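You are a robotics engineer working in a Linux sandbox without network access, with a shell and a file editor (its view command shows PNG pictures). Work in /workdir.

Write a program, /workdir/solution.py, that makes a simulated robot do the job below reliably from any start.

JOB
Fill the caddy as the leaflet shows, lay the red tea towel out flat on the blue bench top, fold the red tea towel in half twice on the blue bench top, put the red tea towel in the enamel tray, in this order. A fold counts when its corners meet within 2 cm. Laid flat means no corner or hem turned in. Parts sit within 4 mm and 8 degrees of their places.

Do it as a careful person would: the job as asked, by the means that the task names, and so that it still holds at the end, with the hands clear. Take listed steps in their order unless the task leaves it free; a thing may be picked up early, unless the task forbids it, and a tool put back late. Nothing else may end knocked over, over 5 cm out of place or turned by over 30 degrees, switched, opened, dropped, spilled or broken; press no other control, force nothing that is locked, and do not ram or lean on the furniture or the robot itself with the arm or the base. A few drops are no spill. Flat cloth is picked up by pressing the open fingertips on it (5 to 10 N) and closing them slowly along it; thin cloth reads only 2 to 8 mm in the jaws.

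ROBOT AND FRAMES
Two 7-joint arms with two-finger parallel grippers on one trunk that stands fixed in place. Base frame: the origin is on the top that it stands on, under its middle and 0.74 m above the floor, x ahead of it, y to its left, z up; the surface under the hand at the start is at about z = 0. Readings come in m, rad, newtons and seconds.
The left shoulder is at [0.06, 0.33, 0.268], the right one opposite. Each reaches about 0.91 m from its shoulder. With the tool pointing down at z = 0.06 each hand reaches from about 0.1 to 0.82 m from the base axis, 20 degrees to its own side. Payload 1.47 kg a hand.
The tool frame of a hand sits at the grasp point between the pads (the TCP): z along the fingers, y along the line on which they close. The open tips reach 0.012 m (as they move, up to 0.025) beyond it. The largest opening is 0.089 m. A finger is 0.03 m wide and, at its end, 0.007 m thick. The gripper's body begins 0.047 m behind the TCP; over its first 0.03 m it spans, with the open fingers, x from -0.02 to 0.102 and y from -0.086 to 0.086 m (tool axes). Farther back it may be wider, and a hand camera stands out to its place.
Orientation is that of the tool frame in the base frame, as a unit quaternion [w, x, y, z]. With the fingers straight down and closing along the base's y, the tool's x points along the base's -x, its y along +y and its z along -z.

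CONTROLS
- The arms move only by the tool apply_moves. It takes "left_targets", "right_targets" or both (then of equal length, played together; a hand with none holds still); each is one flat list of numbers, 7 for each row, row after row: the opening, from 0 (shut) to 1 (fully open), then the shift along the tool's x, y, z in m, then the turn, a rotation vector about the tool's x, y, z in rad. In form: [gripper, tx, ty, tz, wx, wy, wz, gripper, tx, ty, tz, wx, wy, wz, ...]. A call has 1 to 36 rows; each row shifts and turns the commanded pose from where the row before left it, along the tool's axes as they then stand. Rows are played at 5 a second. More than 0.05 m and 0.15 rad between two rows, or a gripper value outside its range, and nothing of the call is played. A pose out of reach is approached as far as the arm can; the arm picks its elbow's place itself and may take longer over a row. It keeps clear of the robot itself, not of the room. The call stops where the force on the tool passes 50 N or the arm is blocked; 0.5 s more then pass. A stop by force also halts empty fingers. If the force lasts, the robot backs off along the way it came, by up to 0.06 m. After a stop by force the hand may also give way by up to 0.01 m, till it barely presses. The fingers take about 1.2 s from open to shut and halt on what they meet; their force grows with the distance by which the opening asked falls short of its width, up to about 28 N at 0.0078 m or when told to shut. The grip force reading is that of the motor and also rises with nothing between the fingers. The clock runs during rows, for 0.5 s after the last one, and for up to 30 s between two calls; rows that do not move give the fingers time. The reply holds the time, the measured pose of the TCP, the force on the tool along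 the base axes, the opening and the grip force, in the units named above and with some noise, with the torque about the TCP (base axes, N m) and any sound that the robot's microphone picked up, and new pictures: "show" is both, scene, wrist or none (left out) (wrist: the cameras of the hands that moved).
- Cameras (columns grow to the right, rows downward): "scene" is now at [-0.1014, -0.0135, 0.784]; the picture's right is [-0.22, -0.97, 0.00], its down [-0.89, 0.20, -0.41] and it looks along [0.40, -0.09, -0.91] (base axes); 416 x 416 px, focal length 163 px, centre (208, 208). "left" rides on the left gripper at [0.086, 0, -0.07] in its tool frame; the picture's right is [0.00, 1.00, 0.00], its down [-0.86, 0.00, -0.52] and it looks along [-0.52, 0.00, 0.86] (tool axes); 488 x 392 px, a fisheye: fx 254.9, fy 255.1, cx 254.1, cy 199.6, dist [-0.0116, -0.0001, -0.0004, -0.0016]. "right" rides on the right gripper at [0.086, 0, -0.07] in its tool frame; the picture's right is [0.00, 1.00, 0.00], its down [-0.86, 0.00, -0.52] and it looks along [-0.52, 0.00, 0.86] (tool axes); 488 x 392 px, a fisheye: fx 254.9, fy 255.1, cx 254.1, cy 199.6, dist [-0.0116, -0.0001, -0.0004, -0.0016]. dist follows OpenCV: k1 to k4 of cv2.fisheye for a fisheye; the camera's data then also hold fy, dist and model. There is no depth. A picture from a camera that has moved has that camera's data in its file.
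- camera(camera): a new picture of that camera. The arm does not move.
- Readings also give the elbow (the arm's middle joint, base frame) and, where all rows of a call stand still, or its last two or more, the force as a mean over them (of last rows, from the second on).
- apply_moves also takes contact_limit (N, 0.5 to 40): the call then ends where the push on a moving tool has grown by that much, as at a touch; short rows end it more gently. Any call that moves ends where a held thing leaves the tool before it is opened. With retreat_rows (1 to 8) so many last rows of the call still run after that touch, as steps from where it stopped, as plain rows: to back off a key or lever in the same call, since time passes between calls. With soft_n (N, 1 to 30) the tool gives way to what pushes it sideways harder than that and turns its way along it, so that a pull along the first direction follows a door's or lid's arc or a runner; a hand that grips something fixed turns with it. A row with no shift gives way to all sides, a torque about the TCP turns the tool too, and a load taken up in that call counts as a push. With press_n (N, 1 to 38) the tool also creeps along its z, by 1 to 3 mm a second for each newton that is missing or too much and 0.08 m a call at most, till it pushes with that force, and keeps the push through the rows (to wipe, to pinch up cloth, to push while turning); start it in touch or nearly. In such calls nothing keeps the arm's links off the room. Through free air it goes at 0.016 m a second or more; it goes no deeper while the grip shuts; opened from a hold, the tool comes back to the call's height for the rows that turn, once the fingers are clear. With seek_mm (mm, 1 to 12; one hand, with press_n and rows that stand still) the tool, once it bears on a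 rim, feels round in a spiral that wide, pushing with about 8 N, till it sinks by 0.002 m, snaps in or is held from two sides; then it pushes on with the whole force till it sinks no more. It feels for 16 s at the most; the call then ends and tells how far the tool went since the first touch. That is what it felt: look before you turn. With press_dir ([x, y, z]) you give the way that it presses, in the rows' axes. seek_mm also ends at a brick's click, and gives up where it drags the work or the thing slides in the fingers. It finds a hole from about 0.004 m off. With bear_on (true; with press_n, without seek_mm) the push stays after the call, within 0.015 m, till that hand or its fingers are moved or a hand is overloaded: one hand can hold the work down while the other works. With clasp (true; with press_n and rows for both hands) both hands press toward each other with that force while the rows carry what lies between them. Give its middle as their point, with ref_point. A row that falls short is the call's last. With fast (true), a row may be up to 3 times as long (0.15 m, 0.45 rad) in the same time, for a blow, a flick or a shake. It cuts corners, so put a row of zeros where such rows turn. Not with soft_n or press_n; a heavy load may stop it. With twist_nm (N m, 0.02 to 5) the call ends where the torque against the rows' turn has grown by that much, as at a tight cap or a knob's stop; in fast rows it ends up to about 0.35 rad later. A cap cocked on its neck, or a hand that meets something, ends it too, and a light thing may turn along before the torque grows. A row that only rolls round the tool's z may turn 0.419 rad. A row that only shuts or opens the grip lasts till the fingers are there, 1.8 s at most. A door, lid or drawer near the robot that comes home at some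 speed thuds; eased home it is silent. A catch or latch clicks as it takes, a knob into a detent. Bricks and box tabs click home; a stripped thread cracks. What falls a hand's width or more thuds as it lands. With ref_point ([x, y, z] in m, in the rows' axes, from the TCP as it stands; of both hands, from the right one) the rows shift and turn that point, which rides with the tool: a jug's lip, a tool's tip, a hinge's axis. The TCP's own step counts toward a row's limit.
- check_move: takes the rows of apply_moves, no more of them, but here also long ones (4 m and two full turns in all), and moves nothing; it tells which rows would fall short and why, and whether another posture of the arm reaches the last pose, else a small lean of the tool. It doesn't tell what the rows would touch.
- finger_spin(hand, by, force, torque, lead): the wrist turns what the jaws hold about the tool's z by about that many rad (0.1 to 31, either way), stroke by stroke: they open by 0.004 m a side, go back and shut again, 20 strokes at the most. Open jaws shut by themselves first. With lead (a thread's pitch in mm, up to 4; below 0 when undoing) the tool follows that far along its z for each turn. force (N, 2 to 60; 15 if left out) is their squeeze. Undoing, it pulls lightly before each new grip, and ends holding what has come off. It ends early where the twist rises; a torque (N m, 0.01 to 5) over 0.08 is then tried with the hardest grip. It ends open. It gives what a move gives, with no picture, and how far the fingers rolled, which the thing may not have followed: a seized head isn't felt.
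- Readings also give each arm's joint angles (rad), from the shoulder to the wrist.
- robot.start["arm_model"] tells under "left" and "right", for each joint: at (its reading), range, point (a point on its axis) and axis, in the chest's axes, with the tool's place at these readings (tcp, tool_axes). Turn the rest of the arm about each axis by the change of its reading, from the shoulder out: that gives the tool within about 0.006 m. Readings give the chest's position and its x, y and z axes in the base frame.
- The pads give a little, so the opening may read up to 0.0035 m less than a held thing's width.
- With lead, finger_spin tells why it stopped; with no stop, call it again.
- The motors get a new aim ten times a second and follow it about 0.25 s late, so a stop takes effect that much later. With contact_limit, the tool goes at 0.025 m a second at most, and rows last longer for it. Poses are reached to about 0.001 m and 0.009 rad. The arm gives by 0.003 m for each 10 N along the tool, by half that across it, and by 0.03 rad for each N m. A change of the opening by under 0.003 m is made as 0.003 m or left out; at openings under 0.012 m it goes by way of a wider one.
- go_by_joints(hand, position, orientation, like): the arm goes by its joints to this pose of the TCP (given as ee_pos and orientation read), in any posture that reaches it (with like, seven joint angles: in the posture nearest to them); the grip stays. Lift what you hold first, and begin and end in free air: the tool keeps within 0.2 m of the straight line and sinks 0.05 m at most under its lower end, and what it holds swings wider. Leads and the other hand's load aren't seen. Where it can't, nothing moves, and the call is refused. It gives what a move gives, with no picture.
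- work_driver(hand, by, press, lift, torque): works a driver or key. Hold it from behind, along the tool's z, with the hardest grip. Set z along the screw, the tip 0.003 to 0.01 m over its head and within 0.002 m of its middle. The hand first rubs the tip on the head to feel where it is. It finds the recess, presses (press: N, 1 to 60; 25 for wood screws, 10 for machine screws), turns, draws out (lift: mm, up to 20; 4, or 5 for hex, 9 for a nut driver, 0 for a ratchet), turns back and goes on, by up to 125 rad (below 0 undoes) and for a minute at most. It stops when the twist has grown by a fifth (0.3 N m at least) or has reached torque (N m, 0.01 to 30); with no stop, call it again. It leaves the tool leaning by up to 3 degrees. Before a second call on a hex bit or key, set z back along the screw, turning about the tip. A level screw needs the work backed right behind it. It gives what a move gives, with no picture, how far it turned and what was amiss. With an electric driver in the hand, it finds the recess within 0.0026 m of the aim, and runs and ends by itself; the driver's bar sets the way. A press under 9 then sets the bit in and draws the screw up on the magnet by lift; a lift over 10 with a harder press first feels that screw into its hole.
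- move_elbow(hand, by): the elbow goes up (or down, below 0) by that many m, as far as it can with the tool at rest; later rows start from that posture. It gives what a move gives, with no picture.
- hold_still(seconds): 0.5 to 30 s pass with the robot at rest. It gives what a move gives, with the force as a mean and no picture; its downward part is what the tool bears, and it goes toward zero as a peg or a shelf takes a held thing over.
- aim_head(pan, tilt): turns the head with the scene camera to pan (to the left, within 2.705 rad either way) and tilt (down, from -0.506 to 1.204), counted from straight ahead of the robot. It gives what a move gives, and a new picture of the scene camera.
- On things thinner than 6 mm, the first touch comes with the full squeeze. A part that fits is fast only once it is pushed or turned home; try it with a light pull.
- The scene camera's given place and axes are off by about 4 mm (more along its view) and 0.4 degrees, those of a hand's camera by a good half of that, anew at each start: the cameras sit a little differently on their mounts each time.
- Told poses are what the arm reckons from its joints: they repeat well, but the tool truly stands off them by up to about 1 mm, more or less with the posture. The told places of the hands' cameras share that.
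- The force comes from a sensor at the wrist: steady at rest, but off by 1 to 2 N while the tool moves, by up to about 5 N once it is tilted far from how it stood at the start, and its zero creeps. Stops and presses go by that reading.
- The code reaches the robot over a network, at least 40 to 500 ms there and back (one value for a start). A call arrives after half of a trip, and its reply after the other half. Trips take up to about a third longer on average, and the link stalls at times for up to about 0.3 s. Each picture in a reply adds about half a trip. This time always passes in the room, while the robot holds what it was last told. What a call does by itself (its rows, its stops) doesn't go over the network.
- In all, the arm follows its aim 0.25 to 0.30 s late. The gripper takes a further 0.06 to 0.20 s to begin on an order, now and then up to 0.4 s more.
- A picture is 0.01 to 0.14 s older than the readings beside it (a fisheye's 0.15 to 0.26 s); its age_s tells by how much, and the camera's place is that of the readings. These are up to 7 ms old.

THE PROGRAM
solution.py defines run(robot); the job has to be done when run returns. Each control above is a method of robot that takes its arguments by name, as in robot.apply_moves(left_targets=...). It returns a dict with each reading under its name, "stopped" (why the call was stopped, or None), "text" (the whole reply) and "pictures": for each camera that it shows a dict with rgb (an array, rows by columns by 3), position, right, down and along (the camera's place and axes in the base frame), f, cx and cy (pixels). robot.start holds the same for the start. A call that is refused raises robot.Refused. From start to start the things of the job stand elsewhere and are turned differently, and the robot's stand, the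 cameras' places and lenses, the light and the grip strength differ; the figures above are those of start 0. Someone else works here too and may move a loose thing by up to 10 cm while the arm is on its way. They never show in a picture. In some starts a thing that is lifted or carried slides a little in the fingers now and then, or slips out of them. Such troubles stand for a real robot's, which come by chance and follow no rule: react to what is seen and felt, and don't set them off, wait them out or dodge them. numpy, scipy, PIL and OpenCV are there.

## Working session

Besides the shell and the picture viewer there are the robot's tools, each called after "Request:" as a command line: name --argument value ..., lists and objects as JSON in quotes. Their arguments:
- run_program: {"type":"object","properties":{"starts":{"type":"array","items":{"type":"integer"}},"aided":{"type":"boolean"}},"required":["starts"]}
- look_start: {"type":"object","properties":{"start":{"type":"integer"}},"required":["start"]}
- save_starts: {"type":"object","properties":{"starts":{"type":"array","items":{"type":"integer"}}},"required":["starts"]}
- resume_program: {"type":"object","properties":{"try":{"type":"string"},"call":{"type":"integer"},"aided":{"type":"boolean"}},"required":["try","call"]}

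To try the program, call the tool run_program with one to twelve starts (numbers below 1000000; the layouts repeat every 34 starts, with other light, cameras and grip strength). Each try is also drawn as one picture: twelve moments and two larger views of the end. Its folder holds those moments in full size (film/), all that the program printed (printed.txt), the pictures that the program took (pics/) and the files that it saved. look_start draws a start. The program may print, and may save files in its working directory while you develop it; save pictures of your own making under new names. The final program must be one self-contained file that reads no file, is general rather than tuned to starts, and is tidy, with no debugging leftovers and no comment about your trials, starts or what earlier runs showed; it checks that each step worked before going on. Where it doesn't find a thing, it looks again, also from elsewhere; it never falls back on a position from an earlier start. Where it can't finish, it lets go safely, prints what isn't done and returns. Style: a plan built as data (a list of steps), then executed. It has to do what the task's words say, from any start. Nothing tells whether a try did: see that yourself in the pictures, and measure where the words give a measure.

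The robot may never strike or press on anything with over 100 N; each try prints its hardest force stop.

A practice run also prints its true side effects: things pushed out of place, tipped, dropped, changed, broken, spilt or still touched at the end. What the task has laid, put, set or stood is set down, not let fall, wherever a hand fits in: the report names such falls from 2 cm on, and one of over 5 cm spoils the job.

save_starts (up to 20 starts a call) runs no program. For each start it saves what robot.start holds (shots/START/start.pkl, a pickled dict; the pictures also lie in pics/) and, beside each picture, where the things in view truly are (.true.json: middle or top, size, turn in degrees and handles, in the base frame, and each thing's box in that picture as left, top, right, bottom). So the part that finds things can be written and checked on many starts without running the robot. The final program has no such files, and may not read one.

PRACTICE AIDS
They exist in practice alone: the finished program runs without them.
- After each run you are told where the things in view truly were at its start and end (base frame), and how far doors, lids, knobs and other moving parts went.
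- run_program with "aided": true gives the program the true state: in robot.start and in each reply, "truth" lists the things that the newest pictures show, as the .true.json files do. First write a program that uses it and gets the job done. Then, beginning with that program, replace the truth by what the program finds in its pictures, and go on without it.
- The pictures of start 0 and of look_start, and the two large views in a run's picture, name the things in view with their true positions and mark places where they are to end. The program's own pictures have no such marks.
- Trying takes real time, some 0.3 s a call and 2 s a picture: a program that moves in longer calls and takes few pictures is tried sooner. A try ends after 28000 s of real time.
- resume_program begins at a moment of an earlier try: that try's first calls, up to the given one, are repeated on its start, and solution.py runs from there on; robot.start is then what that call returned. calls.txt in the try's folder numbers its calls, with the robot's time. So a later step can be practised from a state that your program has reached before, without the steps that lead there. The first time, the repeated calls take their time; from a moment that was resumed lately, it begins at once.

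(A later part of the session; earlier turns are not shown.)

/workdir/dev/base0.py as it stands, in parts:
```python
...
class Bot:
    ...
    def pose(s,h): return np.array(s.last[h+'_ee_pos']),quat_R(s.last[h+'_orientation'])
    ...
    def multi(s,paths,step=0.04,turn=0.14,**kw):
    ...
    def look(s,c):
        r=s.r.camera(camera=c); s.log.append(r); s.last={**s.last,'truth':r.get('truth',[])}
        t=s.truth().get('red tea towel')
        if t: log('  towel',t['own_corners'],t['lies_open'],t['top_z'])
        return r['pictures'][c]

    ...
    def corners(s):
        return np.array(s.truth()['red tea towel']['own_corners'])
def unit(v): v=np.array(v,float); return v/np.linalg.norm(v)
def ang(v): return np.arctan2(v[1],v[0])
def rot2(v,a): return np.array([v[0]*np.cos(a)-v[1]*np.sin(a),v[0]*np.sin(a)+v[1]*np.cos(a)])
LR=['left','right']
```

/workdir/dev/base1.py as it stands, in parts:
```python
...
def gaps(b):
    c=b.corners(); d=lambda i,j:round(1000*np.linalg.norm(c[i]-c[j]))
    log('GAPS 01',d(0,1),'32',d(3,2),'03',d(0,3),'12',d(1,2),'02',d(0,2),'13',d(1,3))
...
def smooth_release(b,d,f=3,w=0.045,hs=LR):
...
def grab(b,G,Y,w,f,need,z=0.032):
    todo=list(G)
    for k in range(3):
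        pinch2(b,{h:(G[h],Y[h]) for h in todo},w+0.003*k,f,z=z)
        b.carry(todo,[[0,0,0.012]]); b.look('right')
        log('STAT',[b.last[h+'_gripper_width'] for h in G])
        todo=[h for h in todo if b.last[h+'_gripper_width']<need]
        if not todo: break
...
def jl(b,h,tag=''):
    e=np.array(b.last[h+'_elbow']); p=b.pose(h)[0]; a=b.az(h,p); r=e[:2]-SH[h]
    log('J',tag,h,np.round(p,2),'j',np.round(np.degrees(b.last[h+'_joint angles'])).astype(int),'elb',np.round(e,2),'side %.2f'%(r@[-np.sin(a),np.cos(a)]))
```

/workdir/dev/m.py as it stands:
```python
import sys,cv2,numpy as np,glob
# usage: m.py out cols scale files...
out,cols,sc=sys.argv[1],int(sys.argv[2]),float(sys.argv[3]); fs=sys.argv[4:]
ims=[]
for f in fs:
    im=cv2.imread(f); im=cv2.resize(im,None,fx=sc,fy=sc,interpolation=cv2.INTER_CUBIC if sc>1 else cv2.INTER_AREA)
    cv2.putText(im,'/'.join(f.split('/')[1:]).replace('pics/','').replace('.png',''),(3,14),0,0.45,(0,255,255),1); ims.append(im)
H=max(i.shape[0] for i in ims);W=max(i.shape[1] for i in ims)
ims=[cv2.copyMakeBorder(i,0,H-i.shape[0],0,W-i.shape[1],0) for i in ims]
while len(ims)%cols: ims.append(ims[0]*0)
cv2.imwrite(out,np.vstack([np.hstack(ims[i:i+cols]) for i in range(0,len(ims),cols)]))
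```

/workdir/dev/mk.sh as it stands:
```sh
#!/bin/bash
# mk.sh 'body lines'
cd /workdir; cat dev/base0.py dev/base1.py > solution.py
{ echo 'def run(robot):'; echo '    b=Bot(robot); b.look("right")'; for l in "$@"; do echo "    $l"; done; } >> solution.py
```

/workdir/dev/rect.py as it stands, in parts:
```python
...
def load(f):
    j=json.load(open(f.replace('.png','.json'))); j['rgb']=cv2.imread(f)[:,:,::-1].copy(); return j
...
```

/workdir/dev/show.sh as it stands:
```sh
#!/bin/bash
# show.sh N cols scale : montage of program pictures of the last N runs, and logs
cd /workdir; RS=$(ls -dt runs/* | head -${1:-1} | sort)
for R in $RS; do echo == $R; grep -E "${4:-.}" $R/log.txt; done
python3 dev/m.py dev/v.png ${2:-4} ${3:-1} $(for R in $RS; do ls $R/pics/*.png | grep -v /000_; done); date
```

```bash
cd /workdir; cat > dev/kin.py <<'E'
import numpy as np, pickle
from scipy.spatial.transform import Rotation as Rot
D=np.radians
def down(yaw, tilt=0.0, roll=0.0):
    c,s=np.cos(yaw),np.sin(yaw)
    R=np.array([[c,s,0],[s,-c,0],[0,0,-1.]])
    return R@Rot.from_rotvec([0,-tilt,0]).as_matrix()@Rot.from_rotvec([roll,0,0]).as_matrix()
class Arm:
    def __init__(s,start,h):
        m=start['arm_model'][h]; o=np.array(start['chest position'])
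        s.q0=np.array(m['at']); s.ax=np.array(m['axis']); s.ax/=np.linalg.norm(s.ax,axis=1)[:,None]; s.pt=np.array(m['point'])+o
        s.tcp=np.array(m['tcp'])+o; s.R=np.array(m['tool_axes']).T; s.lim=np.array(m['range']); s.h=h
    def fk(s,q):
        T=Rot.from_rotvec(s.ax*(q-s.q0)[:,None]).as_matrix(); R=np.eye(3); t=np.zeros(3); P=[];A=[]
        for k in range(7):
            P.append(R@s.pt[k]+t); A.append(R@s.ax[k])
            t=t+R@(s.pt[k]-T[k]@s.pt[k]); R=R@T[k]
        return R@s.tcp+t,R@s.R,np.array(P),np.array(A)
    def step(s,q,p,R,fix3=False):
        for i in range(30):
            p0,R0,P,A=s.fk(q); e=np.r_[p-p0,Rot.from_matrix(R@R0.T).as_rotvec()]
            if np.abs(e).max()<3e-4: return q
            J=np.vstack([np.cross(A,p0-P).T,A.T])
            if fix3: J[:,2]=0
            d=J.T@np.linalg.solve(J@J.T+1e-4*np.eye(6),e); q=q+d*min(1,0.3/np.abs(d).max())
        return None
    def upright(s,p,R):
        az=np.arctan2(p[1]-s.pt[0,1],p[0]-s.pt[0,0]); sg=1 if s.h=='right' else -1
        yaw=np.arctan2(R[0,1],-R[1,1]); rel=(yaw-az+np.pi)%(2*np.pi)-np.pi
        return s.step(np.array([sg*az,0.1,0,2.0,0,1.1,-sg*rel]),p,R,True)
def segdist(a,b,c,d):
    t=np.linspace(0,1,12)[:,None]; X=a+(b-a)*t; u=d-c; k=np.clip((X-c)@u/(u@u+1e-12),0,1)[:,None]
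    return np.linalg.norm(X-c-k*u,axis=1).min()
def caps(arm,q):
    p,R,P,A=arm.fk(q); T=lambda x,y,z:p+R@[x,y,z]
    return {'upper':(P[1],P[3],0.06),'fore':(P[3],P[5],0.055),'wrist':(P[5],P[6]+A[6]*0,0.05),'flange':(T(0,0,-0.27),T(0,0,-0.11),0.052),
     'grip':(T(0,-0.045,-0.07),T(0,0.045,-0.07),0.035),'cam':(T(0.03,0,-0.12),T(0.086,0,-0.08),0.028),'base':(P[0]-[0,0,0.268],P[0],0.065)}
def clear(A,qs):
    a=caps(A['left'],qs['left']); b=caps(A['right'],qs['right'])
    return min((segdist(x[0],x[1],y[0],y[1])-x[2]-y[2],i,j) for i,x in a.items() for j,y in b.items())
def sim(A,paths,verbose=True):
    """paths: hand->list of (p,R)"""
    qs={h:A[h].upright(np.array(paths[h][0][0],float),paths[h][0][1]) for h in paths}
    for k in range(len(next(iter(paths.values())))):
        worst=(9,); eb=9
        n=1 if k==0 else 12
        for i in range(1,n+1):
            for h in paths:
                (p0,R0),(p1,R1)=paths[h][max(k-1,0)],paths[h][k]; t=i/n
                q=None if qs[h] is None else A[h].step(qs[h],np.array(p0)*(1-t)+np.array(p1)*t,R0@Rot.from_rotvec(t*Rot.from_matrix(R0.T@R1).as_rotvec()).as_matrix())
                if q is None: print('  OUT OF REACH',h,k,t); return
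                qs[h]=q; eb=min(eb,A[h].fk(q)[2][3,0])
            if len(paths)==2: worst=min(worst,clear(A,qs))
        print(k,' | '.join('%s %s'%(np.round(paths[h][k][0],2),np.round(np.degrees(qs[h])).astype(int)) for h in paths),'elbx %.2f'%eb,'clr %.3f'%worst[0],worst[1:])
start=pickle.load(open('/workdir/shots/29/start.pkl','rb')); A={h:Arm(start,h) for h in('left','right')}
if __name__=='__main__':
    q=np.radians([-30,-16,33,135,10,58,-4]); a=A['right']; p=np.array([0.45,-0.3,0.2]); print(a.fk(q)[0],a.fk(q)[2][3])
    y0=0
    for y in (60,120,160,60,0,-60,-120,-160):
        for t in np.linspace(y0,y,12): q=a.step(q,p,down(D(t)))
        y0=y; print(y,np.round(np.degrees(q)))
    print(np.degrees(a.upright(p,down(D(60)))),np.degrees(A['left'].upright(np.array([.45,-.1,.2]),down(D(90)))))
E
python3 dev/kin.py
```

```text
[ 0.45387093 -0.29635221  0.20486797] [ 0.04104384 -0.2859424   0.56183262]
60 [-22. -15.  25. 136.   7.  58. -62.]
120 [ -15.  -14.   19.  136.    5.   58. -120.]
160 [ -11.  -14.   14.  136.    4.   58. -159.]
60 [-22. -15.  25. 136.   7.  58. -62.]
0 [-30. -16.  33. 135.  10.  58.  -4.]
-60 [-39. -17.  41. 135.  13.  59.  54.]
-120 [-49. -21.  50. 135.  18.  60. 109.]
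-160 [-57. -25.  56. 135.  23.  62. 145.]
[ 4.39430531e+00 -1.31436758e+01  0.00000000e+00  1.35623389e+02
  7.91356928e-03  5.75289854e+01 -5.56042828e+01] [4.77879629e+01 2.25423146e+01 0.00000000e+00 9.20010742e+01
 4.26546512e-03 6.54615573e+01 1.37781735e+02]
```

```bash
cd /workdir; cat > dev/t1.py <<'E'
from kin import *
def pair(pts,d,yl,yr,tl=0,tr=0):
    P={'left':[],'right':[]}
    for x,y,z,a in pts:
        e=np.array([np.cos(D(a)),np.sin(D(a))])*d/2
        P['left'].append(([x+e[0],y+e[1],z],down(D(a+yl),D(tl)))); P['right'].append(([x-e[0],y-e[1],z],down(D(a+yr),D(tr))))
    return P
print('op1'); sim(A,pair([(0.34,-0.105,0.03,0),(0.34,-0.17,0.17,0),(0.32,-0.2,0.44,60),(0.30,-0.235,0.45,90),(0.39,-0.235,0.36,90),(0.53,-0.235,0.22,90),(0.33,-0.235,0.035,90)],0.266,180,0))
print('op2'); sim(A,pair([(0.40,-0.105,0.03,0),(0.40,-0.17,0.15,0),(0.37,-0.2,0.3,60),(0.34,-0.2,0.31,90),(0.52,-0.2,0.15,90),(0.38,-0.2,0.035,90)],0.18,0,0))
for ty in(0.045,0.145):
    print('op3 a=180',ty); sim(A,pair([(0.37,ty-0.245,0.03,90),(0.40,ty-0.245,0.17,90),(0.395,ty-0.05,0.19,135),(0.395,ty+0.08,0.17,180),(0.395,ty-0.05,0.04,180)],0.18,-180,-180))
    print('op3 a=0',ty); sim(A,pair([(0.37,ty-0.245,0.03,90),(0.40,ty-0.245,0.17,90),(0.395,ty-0.15,0.19,45),(0.395,ty-0.08,0.17,0),(0.395,ty+0.05,0.04,0)],0.18,0,0))
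E
cd dev; python3 t1.py
```

```text
op1
0 [ 0.47 -0.1   0.03] [  46   39    0   96    0   45 -134] | [ 0.21 -0.1   0.03] [ 57 -11   0 170   0  22  57] elbx 0.06 clr 0.038 ('cam', 'cam')
1 [ 0.47 -0.17  0.17] [  50   39    1   72    0   70 -129] | [ 0.21 -0.17  0.17] [ 52 -53  -4 167  -4  66  51] elbx -0.06 clr 0.038 ('cam', 'cam')
2 [ 0.39 -0.08  0.44] [ 57  17  -8  60   2 103 -70] | [ 0.25 -0.32  0.44] [ 68 -58 -22 117 -21 118 -14] elbx -0.07 clr 0.002 ('cam', 'cam')
3 [ 0.3  -0.1   0.45] [ 67  10  -7  68   1 102 -30] | [ 0.3  -0.37  0.45] [ 81 -62 -30 109 -32 125 -44] elbx -0.00 clr 0.029 ('cam', 'cam')
4 [ 0.39 -0.1   0.36] [ 61  14 -10  77   2  88 -39] | [ 0.39 -0.37  0.36] [ 86 -65 -45 117 -44 112 -47] elbx 0.05 clr 0.038 ('cam', 'cam')
5 [ 0.53 -0.1   0.22] [ 50  36 -12  69   7  76 -51] | [ 0.53 -0.37  0.22] [102 -66 -74 112 -62  95 -51] elbx 0.09 clr 0.038 ('cam', 'cam')
6 [ 0.33 -0.1   0.04] [ 66  25  -8 119   6  36 -36] | [ 0.33 -0.37  0.04] [ 65 -80 -86 161 -83  82 -44] elbx -0.02 clr 0.038 ('cam', 'cam')
op2
0 [ 0.49 -0.1   0.03] [45 41  0 92  0 47 45] | [ 0.31 -0.1   0.03] [ 42   0   0 156   0  23  42] elbx 0.10 clr 0.019 ('flange', 'cam')
1 [ 0.49 -0.17  0.15] [49 42  1 69  0 69 49] | [ 0.31 -0.17  0.15] [ 37 -29  -5 157  -3  51  35] elbx -0.01 clr 0.019 ('flange', 'cam')
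2 [ 0.42 -0.12  0.3 ] [ 59  20  -9  80   3  81 110] | [ 0.32 -0.28  0.3 ] [ 44 -46 -23 140 -16  85 -30] elbx -0.06 clr -0.004 ('flange', 'cam')
3 [ 0.34 -0.11  0.31] [ 66   8 -10  93   1  78 146] | [ 0.34 -0.29  0.31] [ 53 -47 -30 136 -21  87 -57] elbx -0.05 clr 0.013 ('flange', 'cam')
4 [ 0.52 -0.11  0.15] [ 53  37 -12  78   8  65 129] | [ 0.52 -0.29  0.15] [ 72  11 -69 126  13  51 -95] elbx -0.02 clr 0.019 ('flange', 'cam')
5 [ 0.38 -0.11  0.04] [ 64  30 -10 111   8  40 138] | [ 0.38 -0.29  0.04] [ 73  -8 -70 159 -18  25 -70] elbx 0.10 clr 0.019 ('flange', 'cam')
op3 a=180 0.045
0 [ 0.37 -0.11  0.03] [ 55  29   0 112   0  38 -35] | [ 0.37 -0.29  0.03] [  7  -4   0 161   0  22  97] elbx 0.09 clr 0.019 ('cam', 'flange')
1 [ 0.4  -0.11  0.17] [ 53  19  -1 102   0  59 -38] | [ 0.4  -0.29  0.17] [  7 -21   0 148   0  53  97] elbx 0.01 clr 0.019 ('cam', 'flange')
2 [0.33 0.06 0.19] [ 50 -14  -5 138  -1  56   1] | [ 0.46 -0.07  0.19] [ 22   4  12 119  -1  57  79] elbx 0.01 clr 0.006 ('cam', 'flange')
3 [0.31 0.12 0.17] [ 42 -26  -2 152  -1  54  41] | [0.48 0.12 0.17] [ 33  34  20  81 -12  67  54] elbx 0.00 clr 0.006 ('cam', 'flange')
4 [ 0.31 -0.    0.04] [ 48  10   6 140  -2  29  55] | [ 0.48 -0.01  0.04] [ 21  29  17 113 -13  40  46] elbx 0.01 clr 0.018 ('cam', 'flange')
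op3 a=0 0.045
0 [ 0.37 -0.11  0.03] [ 55  29   0 112   0  38 145] | [ 0.37 -0.29  0.03] [  7  -4   0 161   0  22 -83] elbx 0.09 clr 0.019 ('flange', 'cam')
1 [ 0.4  -0.11  0.17] [ 53  19  -1 102   0  59 142] | [ 0.4  -0.29  0.17] [  7 -21   0 148   0  53 -83] elbx 0.01 clr 0.019 ('flange', 'cam')
2 [ 0.46 -0.04  0.19] [ 41  16   2 103  -1  61  88] | [ 0.33 -0.17  0.19] [  9 -30  20 150  12  59 -24] elbx -0.05 clr 0.006 ('flange', 'cam')
3 [ 0.48 -0.04  0.17] [ 35  20   6 101  -3  59  42] | [ 0.31 -0.04  0.17] [  3 -18  46 140  16  54  38] elbx -0.04 clr 0.006 ('flange', 'cam')
4 [0.48 0.1  0.04] [ 26  20   3 125  -2  35  30] | [0.31 0.1  0.04] [ 17  29  43 122 -31  40  82] elbx 0.02 clr -0.009 ('fore', 'flange')
op3 a=180 0.145
0 [ 0.37 -0.01  0.03] [ 48  18   0 131   0  31 -42] | [ 0.37 -0.19  0.03] [ 24   1   0 156   0  23 114] elbx 0.11 clr 0.019 ('cam', 'flange')
1 [ 0.4  -0.01  0.17] [ 46   6  -1 120   0  54 -45] | [ 0.4  -0.19  0.17] [ 23 -15  -1 143   0  52 113] elbx 0.04 clr 0.019 ('cam', 'flange')
2 [0.33 0.16 0.19] [ 37 -27  -4 149  -2  58 -11] | [0.46 0.03 0.19] [ 34  15   9 105  -3  61  89] elbx -0.01 clr 0.006 ('cam', 'flange')
3 [0.31 0.22 0.17] [ 24 -39  -1 160   0  58  24] | [0.48 0.22 0.17] [ 47  57  15  41 -13  83  57] elbx -0.07 clr 0.006 ('cam', 'flange')
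4 [0.31 0.1  0.04] [ 31  -1  13 156   1  26  43] | [0.48 0.09 0.04] [ 32  39  15  95 -13  48  53] elbx -0.06 clr 0.018 ('cam', 'flange')
op3 a=0 0.145
0 [ 0.37 -0.01  0.03] [ 48  18   0 131   0  31 138] | [ 0.37 -0.19  0.03] [ 24   1   0 156   0  23 -66] elbx 0.11 clr 0.019 ('flange', 'cam')
1 [ 0.4  -0.01  0.17] [ 46   6  -1 120   0  54 135] | [ 0.4  -0.19  0.17] [ 23 -15  -1 143   0  52 -67] elbx 0.04 clr 0.019 ('flange', 'cam')
2 [0.46 0.06 0.19] [ 38   5  -4 118   0  57  79] | [ 0.33 -0.07  0.19] [ 26 -16  17 139   6  56  -6] elbx 0.02 clr 0.006 ('flange', 'cam')
3 [0.48 0.06 0.17] [ 34   9  -3 115   1  55  32] | [0.31 0.06 0.17] [ 28   3  30 124  -2  54  60] elbx 0.03 clr -0.011 ('fore', 'flange')
4 [0.48 0.2  0.04] [ 25  15  -7 134   4  32  15] | [0.31 0.2  0.04] [ 43  38  25 101 -21  46  78] elbx 0.11 clr -0.034 ('fore', 'flange')
```

```bash
cd /workdir; cat > dev/t1.py <<'E'
from kin import *
def pair(pts,d,yl,yr):
    P={'left':[],'right':[]}; pts=np.array(pts,float); Q=[pts[0]]
    for a,b in zip(pts,pts[1:]):
        n=int(abs(b[3]-a[3])//30)+1; Q+=[a+(b-a)*k/n for k in range(1,n+1)]
    for x,y,z,a,r in Q:
        e=np.array([np.cos(D(a)),np.sin(D(a))]); n=np.array([e[1],-e[0],0])
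        RR=Rot.from_rotvec(D(r)*np.array([e[0],e[1],0])).as_matrix()@down(D(a+yr))
        P['left'].append(([x+e[0]*d/2,y+e[1]*d/2,z],down(D(a+yl)))); P['right'].append(([x-e[0]*d/2,y-e[1]*d/2,z],RR))
    return P
if __name__=='__main__':
  print('op1'); sim(A,pair([(0.34,-0.105,0.03,0,0),(0.39,-0.17,0.13,25,0),(0.39,-0.2,0.25,60,0),(0.36,-0.23,0.40,90,10),(0.31,-0.235,0.45,90,15),(0.39,-0.235,0.36,90,10),(0.53,-0.235,0.22,90,0),(0.33,-0.235,0.035,90,0)],0.266,180,0))
  print('op1'); sim(A,pair([(0.34,-0.105,0.03,0,0),(0.37,-0.12,0.2,0,0),(0.35,-0.12,0.44,40,0),(0.31,-0.235,0.45,90,0),(0.39,-0.235,0.36,90,0),(0.53,-0.235,0.22,90,0),(0.33,-0.235,0.035,90,0)],0.266,180,0))
  print('op2'); sim(A,pair([(0.40,-0.105,0.03,0,0),(0.43,-0.15,0.15,20,0),(0.42,-0.17,0.3,60,0),(0.37,-0.2,0.31,90,0),(0.53,-0.2,0.15,90,0),(0.40,-0.2,0.035,90,0)],0.18,0,0))
E
cd dev; python3 t1.py
```

```text
op1
0 [ 0.47 -0.1   0.03] [  46   39    0   96    0   45 -134] | [ 0.21 -0.1   0.03] [ 57 -11   0 170   0  22  57] elbx 0.06 clr 0.038 ('cam', 'cam')
1 [ 0.51 -0.11  0.13] [  48   37   -5   81    4   62 -112] | [ 0.27 -0.23  0.13] [ 43 -45 -18 169 -16  56  14] elbx -0.06 clr 0.032 ('cam', 'cam')
2 [ 0.49 -0.1   0.19] [ 52  28  -9  86   4  66 -95] | [ 0.29 -0.27  0.19] [ 42 -53 -25 161 -21  71  -9] elbx -0.08 clr 0.035 ('cam', 'cam')
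3 [ 0.46 -0.08  0.25] [ 56  20 -11  88   4  73 -76] | [ 0.32 -0.32  0.25] [ 46 -52 -32 148 -25  81 -31] elbx -0.08 clr 0.035 ('cam', 'cam')
4 [ 0.41 -0.09  0.32] [ 60  13 -12  85   3  82 -57] | [ 0.34 -0.34  0.32] [ 53 -48 -36 130 -23  95 -49] elbx -0.06 clr 0.036 ('cam', 'cam')
5 [ 0.36 -0.1   0.4 ] [ 64  12 -11  74   2  94 -37] | [ 0.36 -0.36  0.4 ] [ 62 -38 -42 108 -21 110 -67] elbx -0.02 clr 0.036 ('cam', 'cam')
6 [ 0.31 -0.1   0.45] [ 68  11  -9  67   2 103 -31] | [ 0.31 -0.37  0.45] [ 61 -38 -38 100 -17 124 -67] elbx 0.02 clr 0.039 ('cam', 'cam')
7 [ 0.39 -0.1   0.36] [ 62  15 -12  77   3  88 -39] | [ 0.39 -0.37  0.36] [ 64 -36 -49 112 -23 103 -70] elbx 0.02 clr 0.039 ('cam', 'cam')
8 [ 0.53 -0.1   0.22] [ 52  36 -14  69   8  76 -52] | [ 0.53 -0.37  0.22] [ 92 -21 -89 116 -23  66 -77] elbx 0.04 clr 0.038 ('cam', 'cam')
9 [ 0.33 -0.1   0.04] [ 68  25 -10 119   7  36 -37] | [ 0.33 -0.37  0.04] [ 52 -27 -71 165 -50  34 -64] elbx 0.03 clr 0.038 ('cam', 'cam')
op1
0 [ 0.47 -0.1   0.03] [  46   39    0   96    0   45 -134] | [ 0.21 -0.1   0.03] [ 57 -11   0 170   0  22  57] elbx 0.06 clr 0.038 ('cam', 'cam')
1 [ 0.5  -0.12  0.2 ] [  46   34    0   75    0   71 -135] | [ 0.24 -0.12  0.2 ] [ 53 -39  -3 155  -2  64  52] elbx -0.02 clr 0.038 ('cam', 'cam')
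2 [ 0.48 -0.07  0.32] [  46   23   -4   72    1   85 -117] | [ 0.24 -0.17  0.32] [ 57 -48  -9 140  -6  88  32] elbx -0.04 clr 0.034 ('cam', 'cam')
3 [ 0.45 -0.03  0.44] [ 47  19  -7  57   2 104 -98] | [ 0.25 -0.21  0.44] [ 63 -45 -14 116 -10 107  10] elbx -0.03 clr 0.034 ('cam', 'cam')
4 [ 0.39 -0.06  0.44] [ 55  12  -7  66   1 102 -66] | [ 0.27 -0.3   0.44] [ 70 -54 -24 115 -21 116 -19] elbx -0.00 clr 0.032 ('cam', 'cam')
5 [ 0.31 -0.1   0.45] [ 63  11  -4  67   1 103 -31] | [ 0.31 -0.37  0.45] [ 80 -60 -31 108 -32 124 -46] elbx 0.01 clr 0.032 ('cam', 'cam')
6 [ 0.39 -0.1   0.36] [ 58  14  -7  77   2  88 -39] | [ 0.39 -0.37  0.36] [ 84 -63 -46 117 -43 111 -48] elbx 0.05 clr 0.038 ('cam', 'cam')
7 [ 0.53 -0.1   0.22] [ 49  35  -9  70   6  76 -50] | [ 0.53 -0.37  0.22] [102 -64 -75 112 -60  93 -52] elbx 0.08 clr 0.038 ('cam', 'cam')
8 [ 0.33 -0.1   0.04] [ 64  25  -6 119   4  36 -35] | [ 0.33 -0.37  0.04] [ 65 -77 -86 161 -82  79 -45] elbx -0.02 clr 0.038 ('cam', 'cam')
op2
0 [ 0.49 -0.1   0.03] [45 41  0 92  0 47 45] | [ 0.31 -0.1   0.03] [ 42   0   0 156   0  23  42] elbx 0.10 clr 0.019 ('flange', 'cam')
1 [ 0.51 -0.12  0.15] [48 37 -4 77  3 65 63] | [ 0.35 -0.18  0.15] [ 37 -23  -9 153  -5  50  11] elbx 0.01 clr 0.016 ('flange', 'cam')
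2 [ 0.49 -0.1   0.22] [51 29 -8 79  4 73 83] | [ 0.36 -0.22  0.22] [ 38 -31 -15 145  -9  65 -11] elbx -0.02 clr 0.016 ('flange', 'cam')
3 [ 0.46 -0.09  0.3 ] [ 54  22 -11  76   4  82 104] | [ 0.38 -0.25  0.3 ] [ 41 -33 -21 133 -11  78 -34] elbx -0.02 clr 0.016 ('flange', 'cam')
4 [ 0.42 -0.1   0.3 ] [ 59  16 -11  84   3  80 123] | [ 0.37 -0.27  0.3 ] [ 43 -36 -25 133 -14  81 -50] elbx -0.02 clr 0.017 ('flange', 'cam')
5 [ 0.37 -0.11  0.31] [ 64  12 -11  89   2  79 143] | [ 0.37 -0.29  0.31] [ 46 -39 -28 133 -17  83 -64] elbx -0.02 clr 0.017 ('flange', 'cam')
6 [ 0.53 -0.11  0.15] [ 52  39 -13  75   9  66 128] | [ 0.53 -0.29  0.15] [ 53   9 -50 123   9  51 -92] elbx -0.01 clr 0.019 ('flange', 'cam')
7 [ 0.4  -0.11  0.04] [ 62  32 -11 108   9  41 136] | [ 0.4  -0.29  0.04] [ 57   0 -50 155   0  25 -84] elbx 0.11 clr 0.019 ('flange', 'cam')
```

```bash
cd /workdir; python3 - <<'E'
import pickle
s=pickle.load(open('shots/29/start.pkl','rb'))
k=open('dev/kin.py').read()
arm=k[k.index('class Arm'):k.index('def segdist')]
open('dev/base1.py','a').write('\nMODEL='+repr({'arm_model':s['arm_model'],'chest position':list(s['chest position'])})+'\n'+arm+'''
A={h:Arm(MODEL,h) for h in LR}
def travel(b,h,p,yaw,tilt=0):
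    R=down(yaw,tilt); q=A[h].upright(np.array(p,float),R); x,y,z,w=Rot.from_matrix(R).as_quat()
    b.last=b.r.go_by_joints(hand=h,position=[float(v) for v in p],orientation=[w,x,y,z],like=[float(v) for v in q]); jl(b,h,'travel t%.0f'%b.last['clock'])
def duo(b,pts,d,yl,yr,step=0.025,turn=0.09):
    """pts: (x,y,z,a,roll of right)"""
    pl,pr=b.pose('left')[0],b.pose('right')[0]; a0=ang(pl-pr); a0=a0+round((pts[0][3]-a0)/(2*np.pi))*2*np.pi
    pts=np.array([[*(pl+pr)/2,a0,getattr(b,'roll',0)]]+[list(p) for p in pts],float); Q=[]; b.roll=pts[-1][4]
    for a,c in zip(pts,pts[1:]):
        n=int(abs(c[3]-a[3])//D(15))+1; Q+=[a+(c-a)*k/n for k in range(1,n+1)]
    P={h:[] for h in LR}
    for x,y,z,a,r in Q:
        e=np.array([np.cos(a),np.sin(a)])
        P['left'].append(([x+e[0]*d/2,y+e[1]*d/2,z],down(a+yl)))
        P['right'].append(([x-e[0]*d/2,y-e[1]*d/2,z],Rot.from_rotvec(r*np.array([*e,0])).as_matrix()@down(a+yr)))
    b.multi(P,step=step,turn=turn)
    for h in LR: jl(b,h)
def bring(b,E,zs):
    S={h:b.pose(h) for h in LR}
    b.multi({h:[([*(S[h][0][:2]+(E[h]-S[h][0][:2])*t),z],S[h][1]) for t,z in zs] for h in LR},step=0.015)
def op1(b,w=0.038,f=10,g=0.026,ins=0.022,xl=0.29,ahead=0.036):
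    c=b.corners()[:,:2]; e=unit(c[0]-c[1]); n=rot2(e,np.pi/2); a=ang(e)
    G={'left':c[0]-ins*e-g*n,'right':c[1]+ins*e-g*n}; Y={'left':a+np.pi,'right':a}
    for h in LR: travel(b,h,[*G[h],0.12],Y[h])
    grab(b,G,Y,w,f,0.001); d=np.linalg.norm(G['left']-G['right'])
    L=0.45-g-w/2; Z=0.026+L; y=-0.245
    duo(b,[(0.39,-0.17,0.13,D(25),0),(0.39,-0.2,0.25,D(60),0),(0.36,-0.23,0.40,D(90),D(10)),(xl-0.01,y,Z+0.025,D(90),D(15))],d,np.pi,0); b.look('scene')
    duo(b,[(xl+0.02,y,Z-0.015,D(90),D(15)),(xl+0.09,y,Z-0.07,D(90),D(10)),(xl+0.25,y,Z-0.21,D(90),0)],d,np.pi,0,step=0.015); b.look('right'); b.look('left')
    c=b.corners()[:,:2]; m=(c[3]+c[2])/2; e=unit(c[3]-c[2]); n=rot2(e,np.pi/2)
    bring(b,{'left':m+d/2*e-ahead*n,'right':m-d/2*e-ahead*n},((0.35,Z-0.27),(0.85,0.06),(1,0.034))); b.look('right')
    smooth_release(b,n)
    travel(b,'left',[0.4,0.15,0.2],D(-30)); travel(b,'right',[0.42,y,0.18],0)
    b.look('right'); gaps(b)
def op2(b,w=0.042,f=12,g=0.028,ins=0.022,xl=0.36,ahead=0.04):
    c=b.corners()[:,:2]; e=rot2(unit(c[0]+c[3]-c[1]-c[2]),-np.pi/2); n=rot2(e,np.pi/2); a=ang(e); k=(c[0]+c[3])/2
    d=0.178; G={'left':k+(ins+d)*e-g*n,'right':k+ins*e-g*n}; Y={'left':a,'right':a}
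    travel(b,'right',[G['right'][0],G['right'][1]-0.05,0.12],a); travel(b,'left',[*G['left'],0.12],a)
    grab(b,G,Y,w,f,0.0035,z=0.036)
    L=0.31-g-w/2; Z=0.026+L; y=-0.21
    duo(b,[(0.43,-0.15,0.15,D(20),0),(0.42,-0.17,Z+0.02,D(60),0),(xl-0.01,y,Z+0.025,D(90),0)],d,0,0); b.look('scene')
    duo(b,[(xl+0.02,y,Z-0.015,D(90),0),(xl+0.09,y,Z-0.07,D(90),0),(xl+0.18,y,Z-0.14,D(90),0)],d,0,0,step=0.015); b.look('right'); b.look('left')
    c=b.corners()[:,:2]; k=(c[1]+c[2])/2; e=np.array([0,1.]); n=rot2(e,np.pi/2)
    bring(b,{'left':k+(ins+d)*e-ahead*n,'right':k+ins*e-ahead*n},((0.35,Z-0.18),(0.8,0.065),(1,0.038))); b.look('right')
    smooth_release(b,n,w=0.05)
    travel(b,'left',[0.4,0.15,0.2],D(-30)); travel(b,'right',[0.45,y,0.15],0)
    b.look('right'); gaps(b)
''')
E
dev/mk.sh "op1(b)" "op2(b)"
```

```text
(no output)
```

Request:
resume_program --try "runs/016_start29" --call 41 --aided true

```text
start 29: the program ran to its end; ended at 173 s after 49 calls; force stops 0; side effects: none; picture: runs/026_start29/film.png
truly, at the start (base frame, m): sauce caddy middle [0.47, -0.767, 0.017], turned 97.0 degrees; tomato sauce bottle middle [0.312, -0.599, 0.065], turned 175.0 degrees; mustard bottle middle [0.34, -0.731, 0.065], turned 67.0 degrees; relish bottle middle [0.268, -0.766, 0.065], turned -162.0 degrees; salt pot middle [0.19, -0.567, 0.035], turned 131.0 degrees; pepper pot middle [0.412, -0.597, 0.035], turned -53.0 degrees; herb pot middle [0.237, -0.688, 0.035], turned -180.0 degrees; red tea towel middle [0.381, -0.293, 0.003], its own corners [[0.452, -0.25, 0.002], [0.188, -0.098, 0.004], [0.37, -0.319, 0.002], [0.569, -0.489, 0.004]], 72% lying open; blue bench top top [0.24, -0.3, 0.0], turned 90.0 degrees; towel tray top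 [0.395, 0.045, 0.004], turned 90.0 degrees; enamel tray middle [0.395, 0.045, 0.015], turned 90.0 degrees; leaflet middle [0.049, -0.667, 0.133], turned 92.0 degrees
truly, at the end (base frame, m): sauce caddy middle [0.47, -0.767, 0.017], turned 97.0 degrees; tomato sauce bottle middle [0.312, -0.599, 0.065], turned 175.0 degrees; mustard bottle middle [0.34, -0.731, 0.065], turned 67.0 degrees; relish bottle middle [0.268, -0.766, 0.065], turned -162.0 degrees; salt pot middle [0.19, -0.567, 0.035], turned 131.0 degrees; pepper pot middle [0.412, -0.597, 0.035], turned -53.0 degrees; herb pot middle [0.237, -0.688, 0.035], turned -180.0 degrees; red tea towel middle [0.369, -0.266, 0.007], its own corners [[0.329, -0.379, 0.002], [0.365, -0.324, 0.002], [0.254, -0.397, 0.001], [0.321, -0.098, 0.001]], 43% lying open; blue bench top top [0.24, -0.3, 0.0], turned 90.0 degrees; towel tray top [0.395, 0.045, 0.004], turned 90.0 degrees; enamel tray middle [0.395, 0.045, 0.015], turned 90.0 degrees
```

```bash
cd /workdir; dev/show.sh 1 5 0.78 'towel|>>|STAT|GAPS|^J' | cut -c1-200
```

```text
== runs/026_start29
  towel [[0.529, -0.076, 0.001], [0.219, -0.081, 0.001], [0.212, -0.533, 0.001], [0.523, -0.529, 0.001]] 0.97 0.006
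J travel t75 left [ 0.51 -0.1   0.12] j [  42   36    2   85   -1   59 -134] elb [0.22 0.18 0.48] side 0.00
J travel t78 right [ 0.24 -0.11  0.12] j [ 49 -27   2 162   1  45  49] elb [ 0.   -0.39  0.55] side 0.00
  towel [[0.528, -0.102, 0.001], [0.218, -0.091, 0.001], [0.202, -0.516, 0.001], [0.515, -0.52, 0.001]] 0.96 0.012
STAT [0.0019, 0.0019]
J  left [ 0.28 -0.11  0.46] j [ 62  10   2  66   0 104 -26] elb [0.11 0.24 0.55] side 0.00
J  right [ 0.28 -0.38  0.46] j [ 52 -39 -32 102 -16 125 -69] elb [-0.01 -0.47  0.52] side -0.15
  towel [[0.278, -0.1, 0.42], [0.262, -0.4, 0.413], [0.281, -0.438, 0.013], [0.306, -0.13, 0.001]] 0.12 0.435
J  left [ 0.54 -0.11  0.22] j [ 47  40  -7  62   5  79 -50] elb [0.22 0.17 0.46] side -0.01
J  right [ 0.54 -0.38  0.22] j [ 100  -13 -101  114  -14   64  -85] elb [ 0.12 -0.4   0.55] side -0.06
  towel [[0.539, -0.101, 0.185], [0.532, -0.401, 0.171], [0.264, -0.436, 0.001], [0.307, -0.131, 0.001]] 0.65 0.199
  towel [[0.539, -0.101, 0.186], [0.532, -0.402, 0.171], [0.264, -0.436, 0.001], [0.307, -0.131, 0.001]] 0.66 0.199
  towel [[0.342, -0.146, 0.001], [0.322, -0.44, 0.002], [0.262, -0.437, 0.001], [0.307, -0.131, 0.001]] 0.48 0.042
J travel t114 left [0.4  0.15 0.2 ] j [ 28 -14   0 137   0  58  -2] elb [0.04 0.34 0.56] side -0.00
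J travel t117 right [ 0.42 -0.24  0.18] j [ 14 -16   0 142   0  54  14] elb [ 0.03 -0.34  0.56] side -0.00
  towel [[0.332, -0.144, 0.003], [0.316, -0.441, 0.003], [0.262, -0.437, 0.001], [0.307, -0.13, 0.001]] 0.48 0.04
GAPS 01 297 32 310 03 29 12 54 02 301 13 311
J travel t118 right [ 0.34 -0.22  0.12] j [ 21 -24   1 160   0  45  28] elb [-0.01 -0.36  0.56] side 0.00
J travel t121 left [ 0.52 -0.18  0.12] j [48 52  1 58 -1 70 43] elb [0.24 0.13 0.41] side 0.00
  >> stopped in row 1 (left hand): the held thing left the tool; the commanded pose is now the measured one
  towel [[0.318, -0.164, 0.014], [0.311, -0.424, 0.003], [0.256, -0.417, 0.001], [0.313, -0.114, 0.001]] 0.47 0.035
STAT [0.0, 0.003]
  >> stopped in row 8 (left hand): the held thing left the tool; the commanded pose is now the measured one
  towel [[0.313, -0.16, 0.007], [0.31, -0.417, 0.003], [0.256, -0.41, 0.001], [0.315, -0.11, 0.001]] 0.48 0.032
STAT [0.0, 0.0022]
  >> stopped in row 10 (left hand): the held thing left the tool; the commanded pose is now the measured one
  towel [[0.313, -0.155, 0.022], [0.31, -0.404, 0.004], [0.254, -0.397, 0.001], [0.319, -0.102, 0.001]] 0.47 0.043
STAT [0.0, 0.0092]
J  left [ 0.35 -0.12  0.31] j [ 65  11  -8  90   2  79 146] elb [0.11 0.24 0.55] side -0.01
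J  right [ 0.35 -0.3   0.31] j [ 33 -40 -19 135 -12  83 -71] elb [-0.06 -0.42  0.52] side -0.08
  towel [[0.351, -0.338, 0.301], [0.302, -0.328, 0.046], [0.254, -0.397, 0.001], [0.322, -0.099, 0.001]] 0.28 0.32
J  left [ 0.54 -0.12  0.15] j [ 50  43 -10  69   8  69 129] elb [0.22 0.16 0.45] side -0.02
J  right [ 0.54 -0.3   0.15] j [ 35   9 -32 122   6  51 -91] elb [ 0.15 -0.3   0.55] side 0.02
  towel [[0.541, -0.338, 0.135], [0.367, -0.324, 0.011], [0.254, -0.397, 0.001], [0.322, -0.099, 0.001]] 0.46 0.154
  towel [[0.541, -0.338, 0.135], [0.367, -0.324, 0.011], [0.254, -0.397, 0.001], [0.322, -0.099, 0.001]] 0.46 0.154
  towel [[0.352, -0.379, 0.027], [0.364, -0.324, 0.002], [0.254, -0.397, 0.001], [0.322, -0.098, 0.001]] 0.43 0.046
J travel t170 left [0.4  0.15 0.2 ] j [ 31 -14  -3 137  -1  57  -1] elb [0.04 0.34 0.56] side 0.00
J travel t173 right [ 0.45 -0.21  0.15] j [ 20  -6  -3 137   0  48  17] elb [ 0.08 -0.32  0.57] side -0.00
  towel [[0.329, -0.379, 0.002], [0.365, -0.324, 0.002], [0.254, -0.397, 0.001], [0.321, -0.098, 0.001]] 0.43 0.043
GAPS 01 66 32 306 03 281 12 133 02 77 13 230
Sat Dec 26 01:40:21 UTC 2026
```

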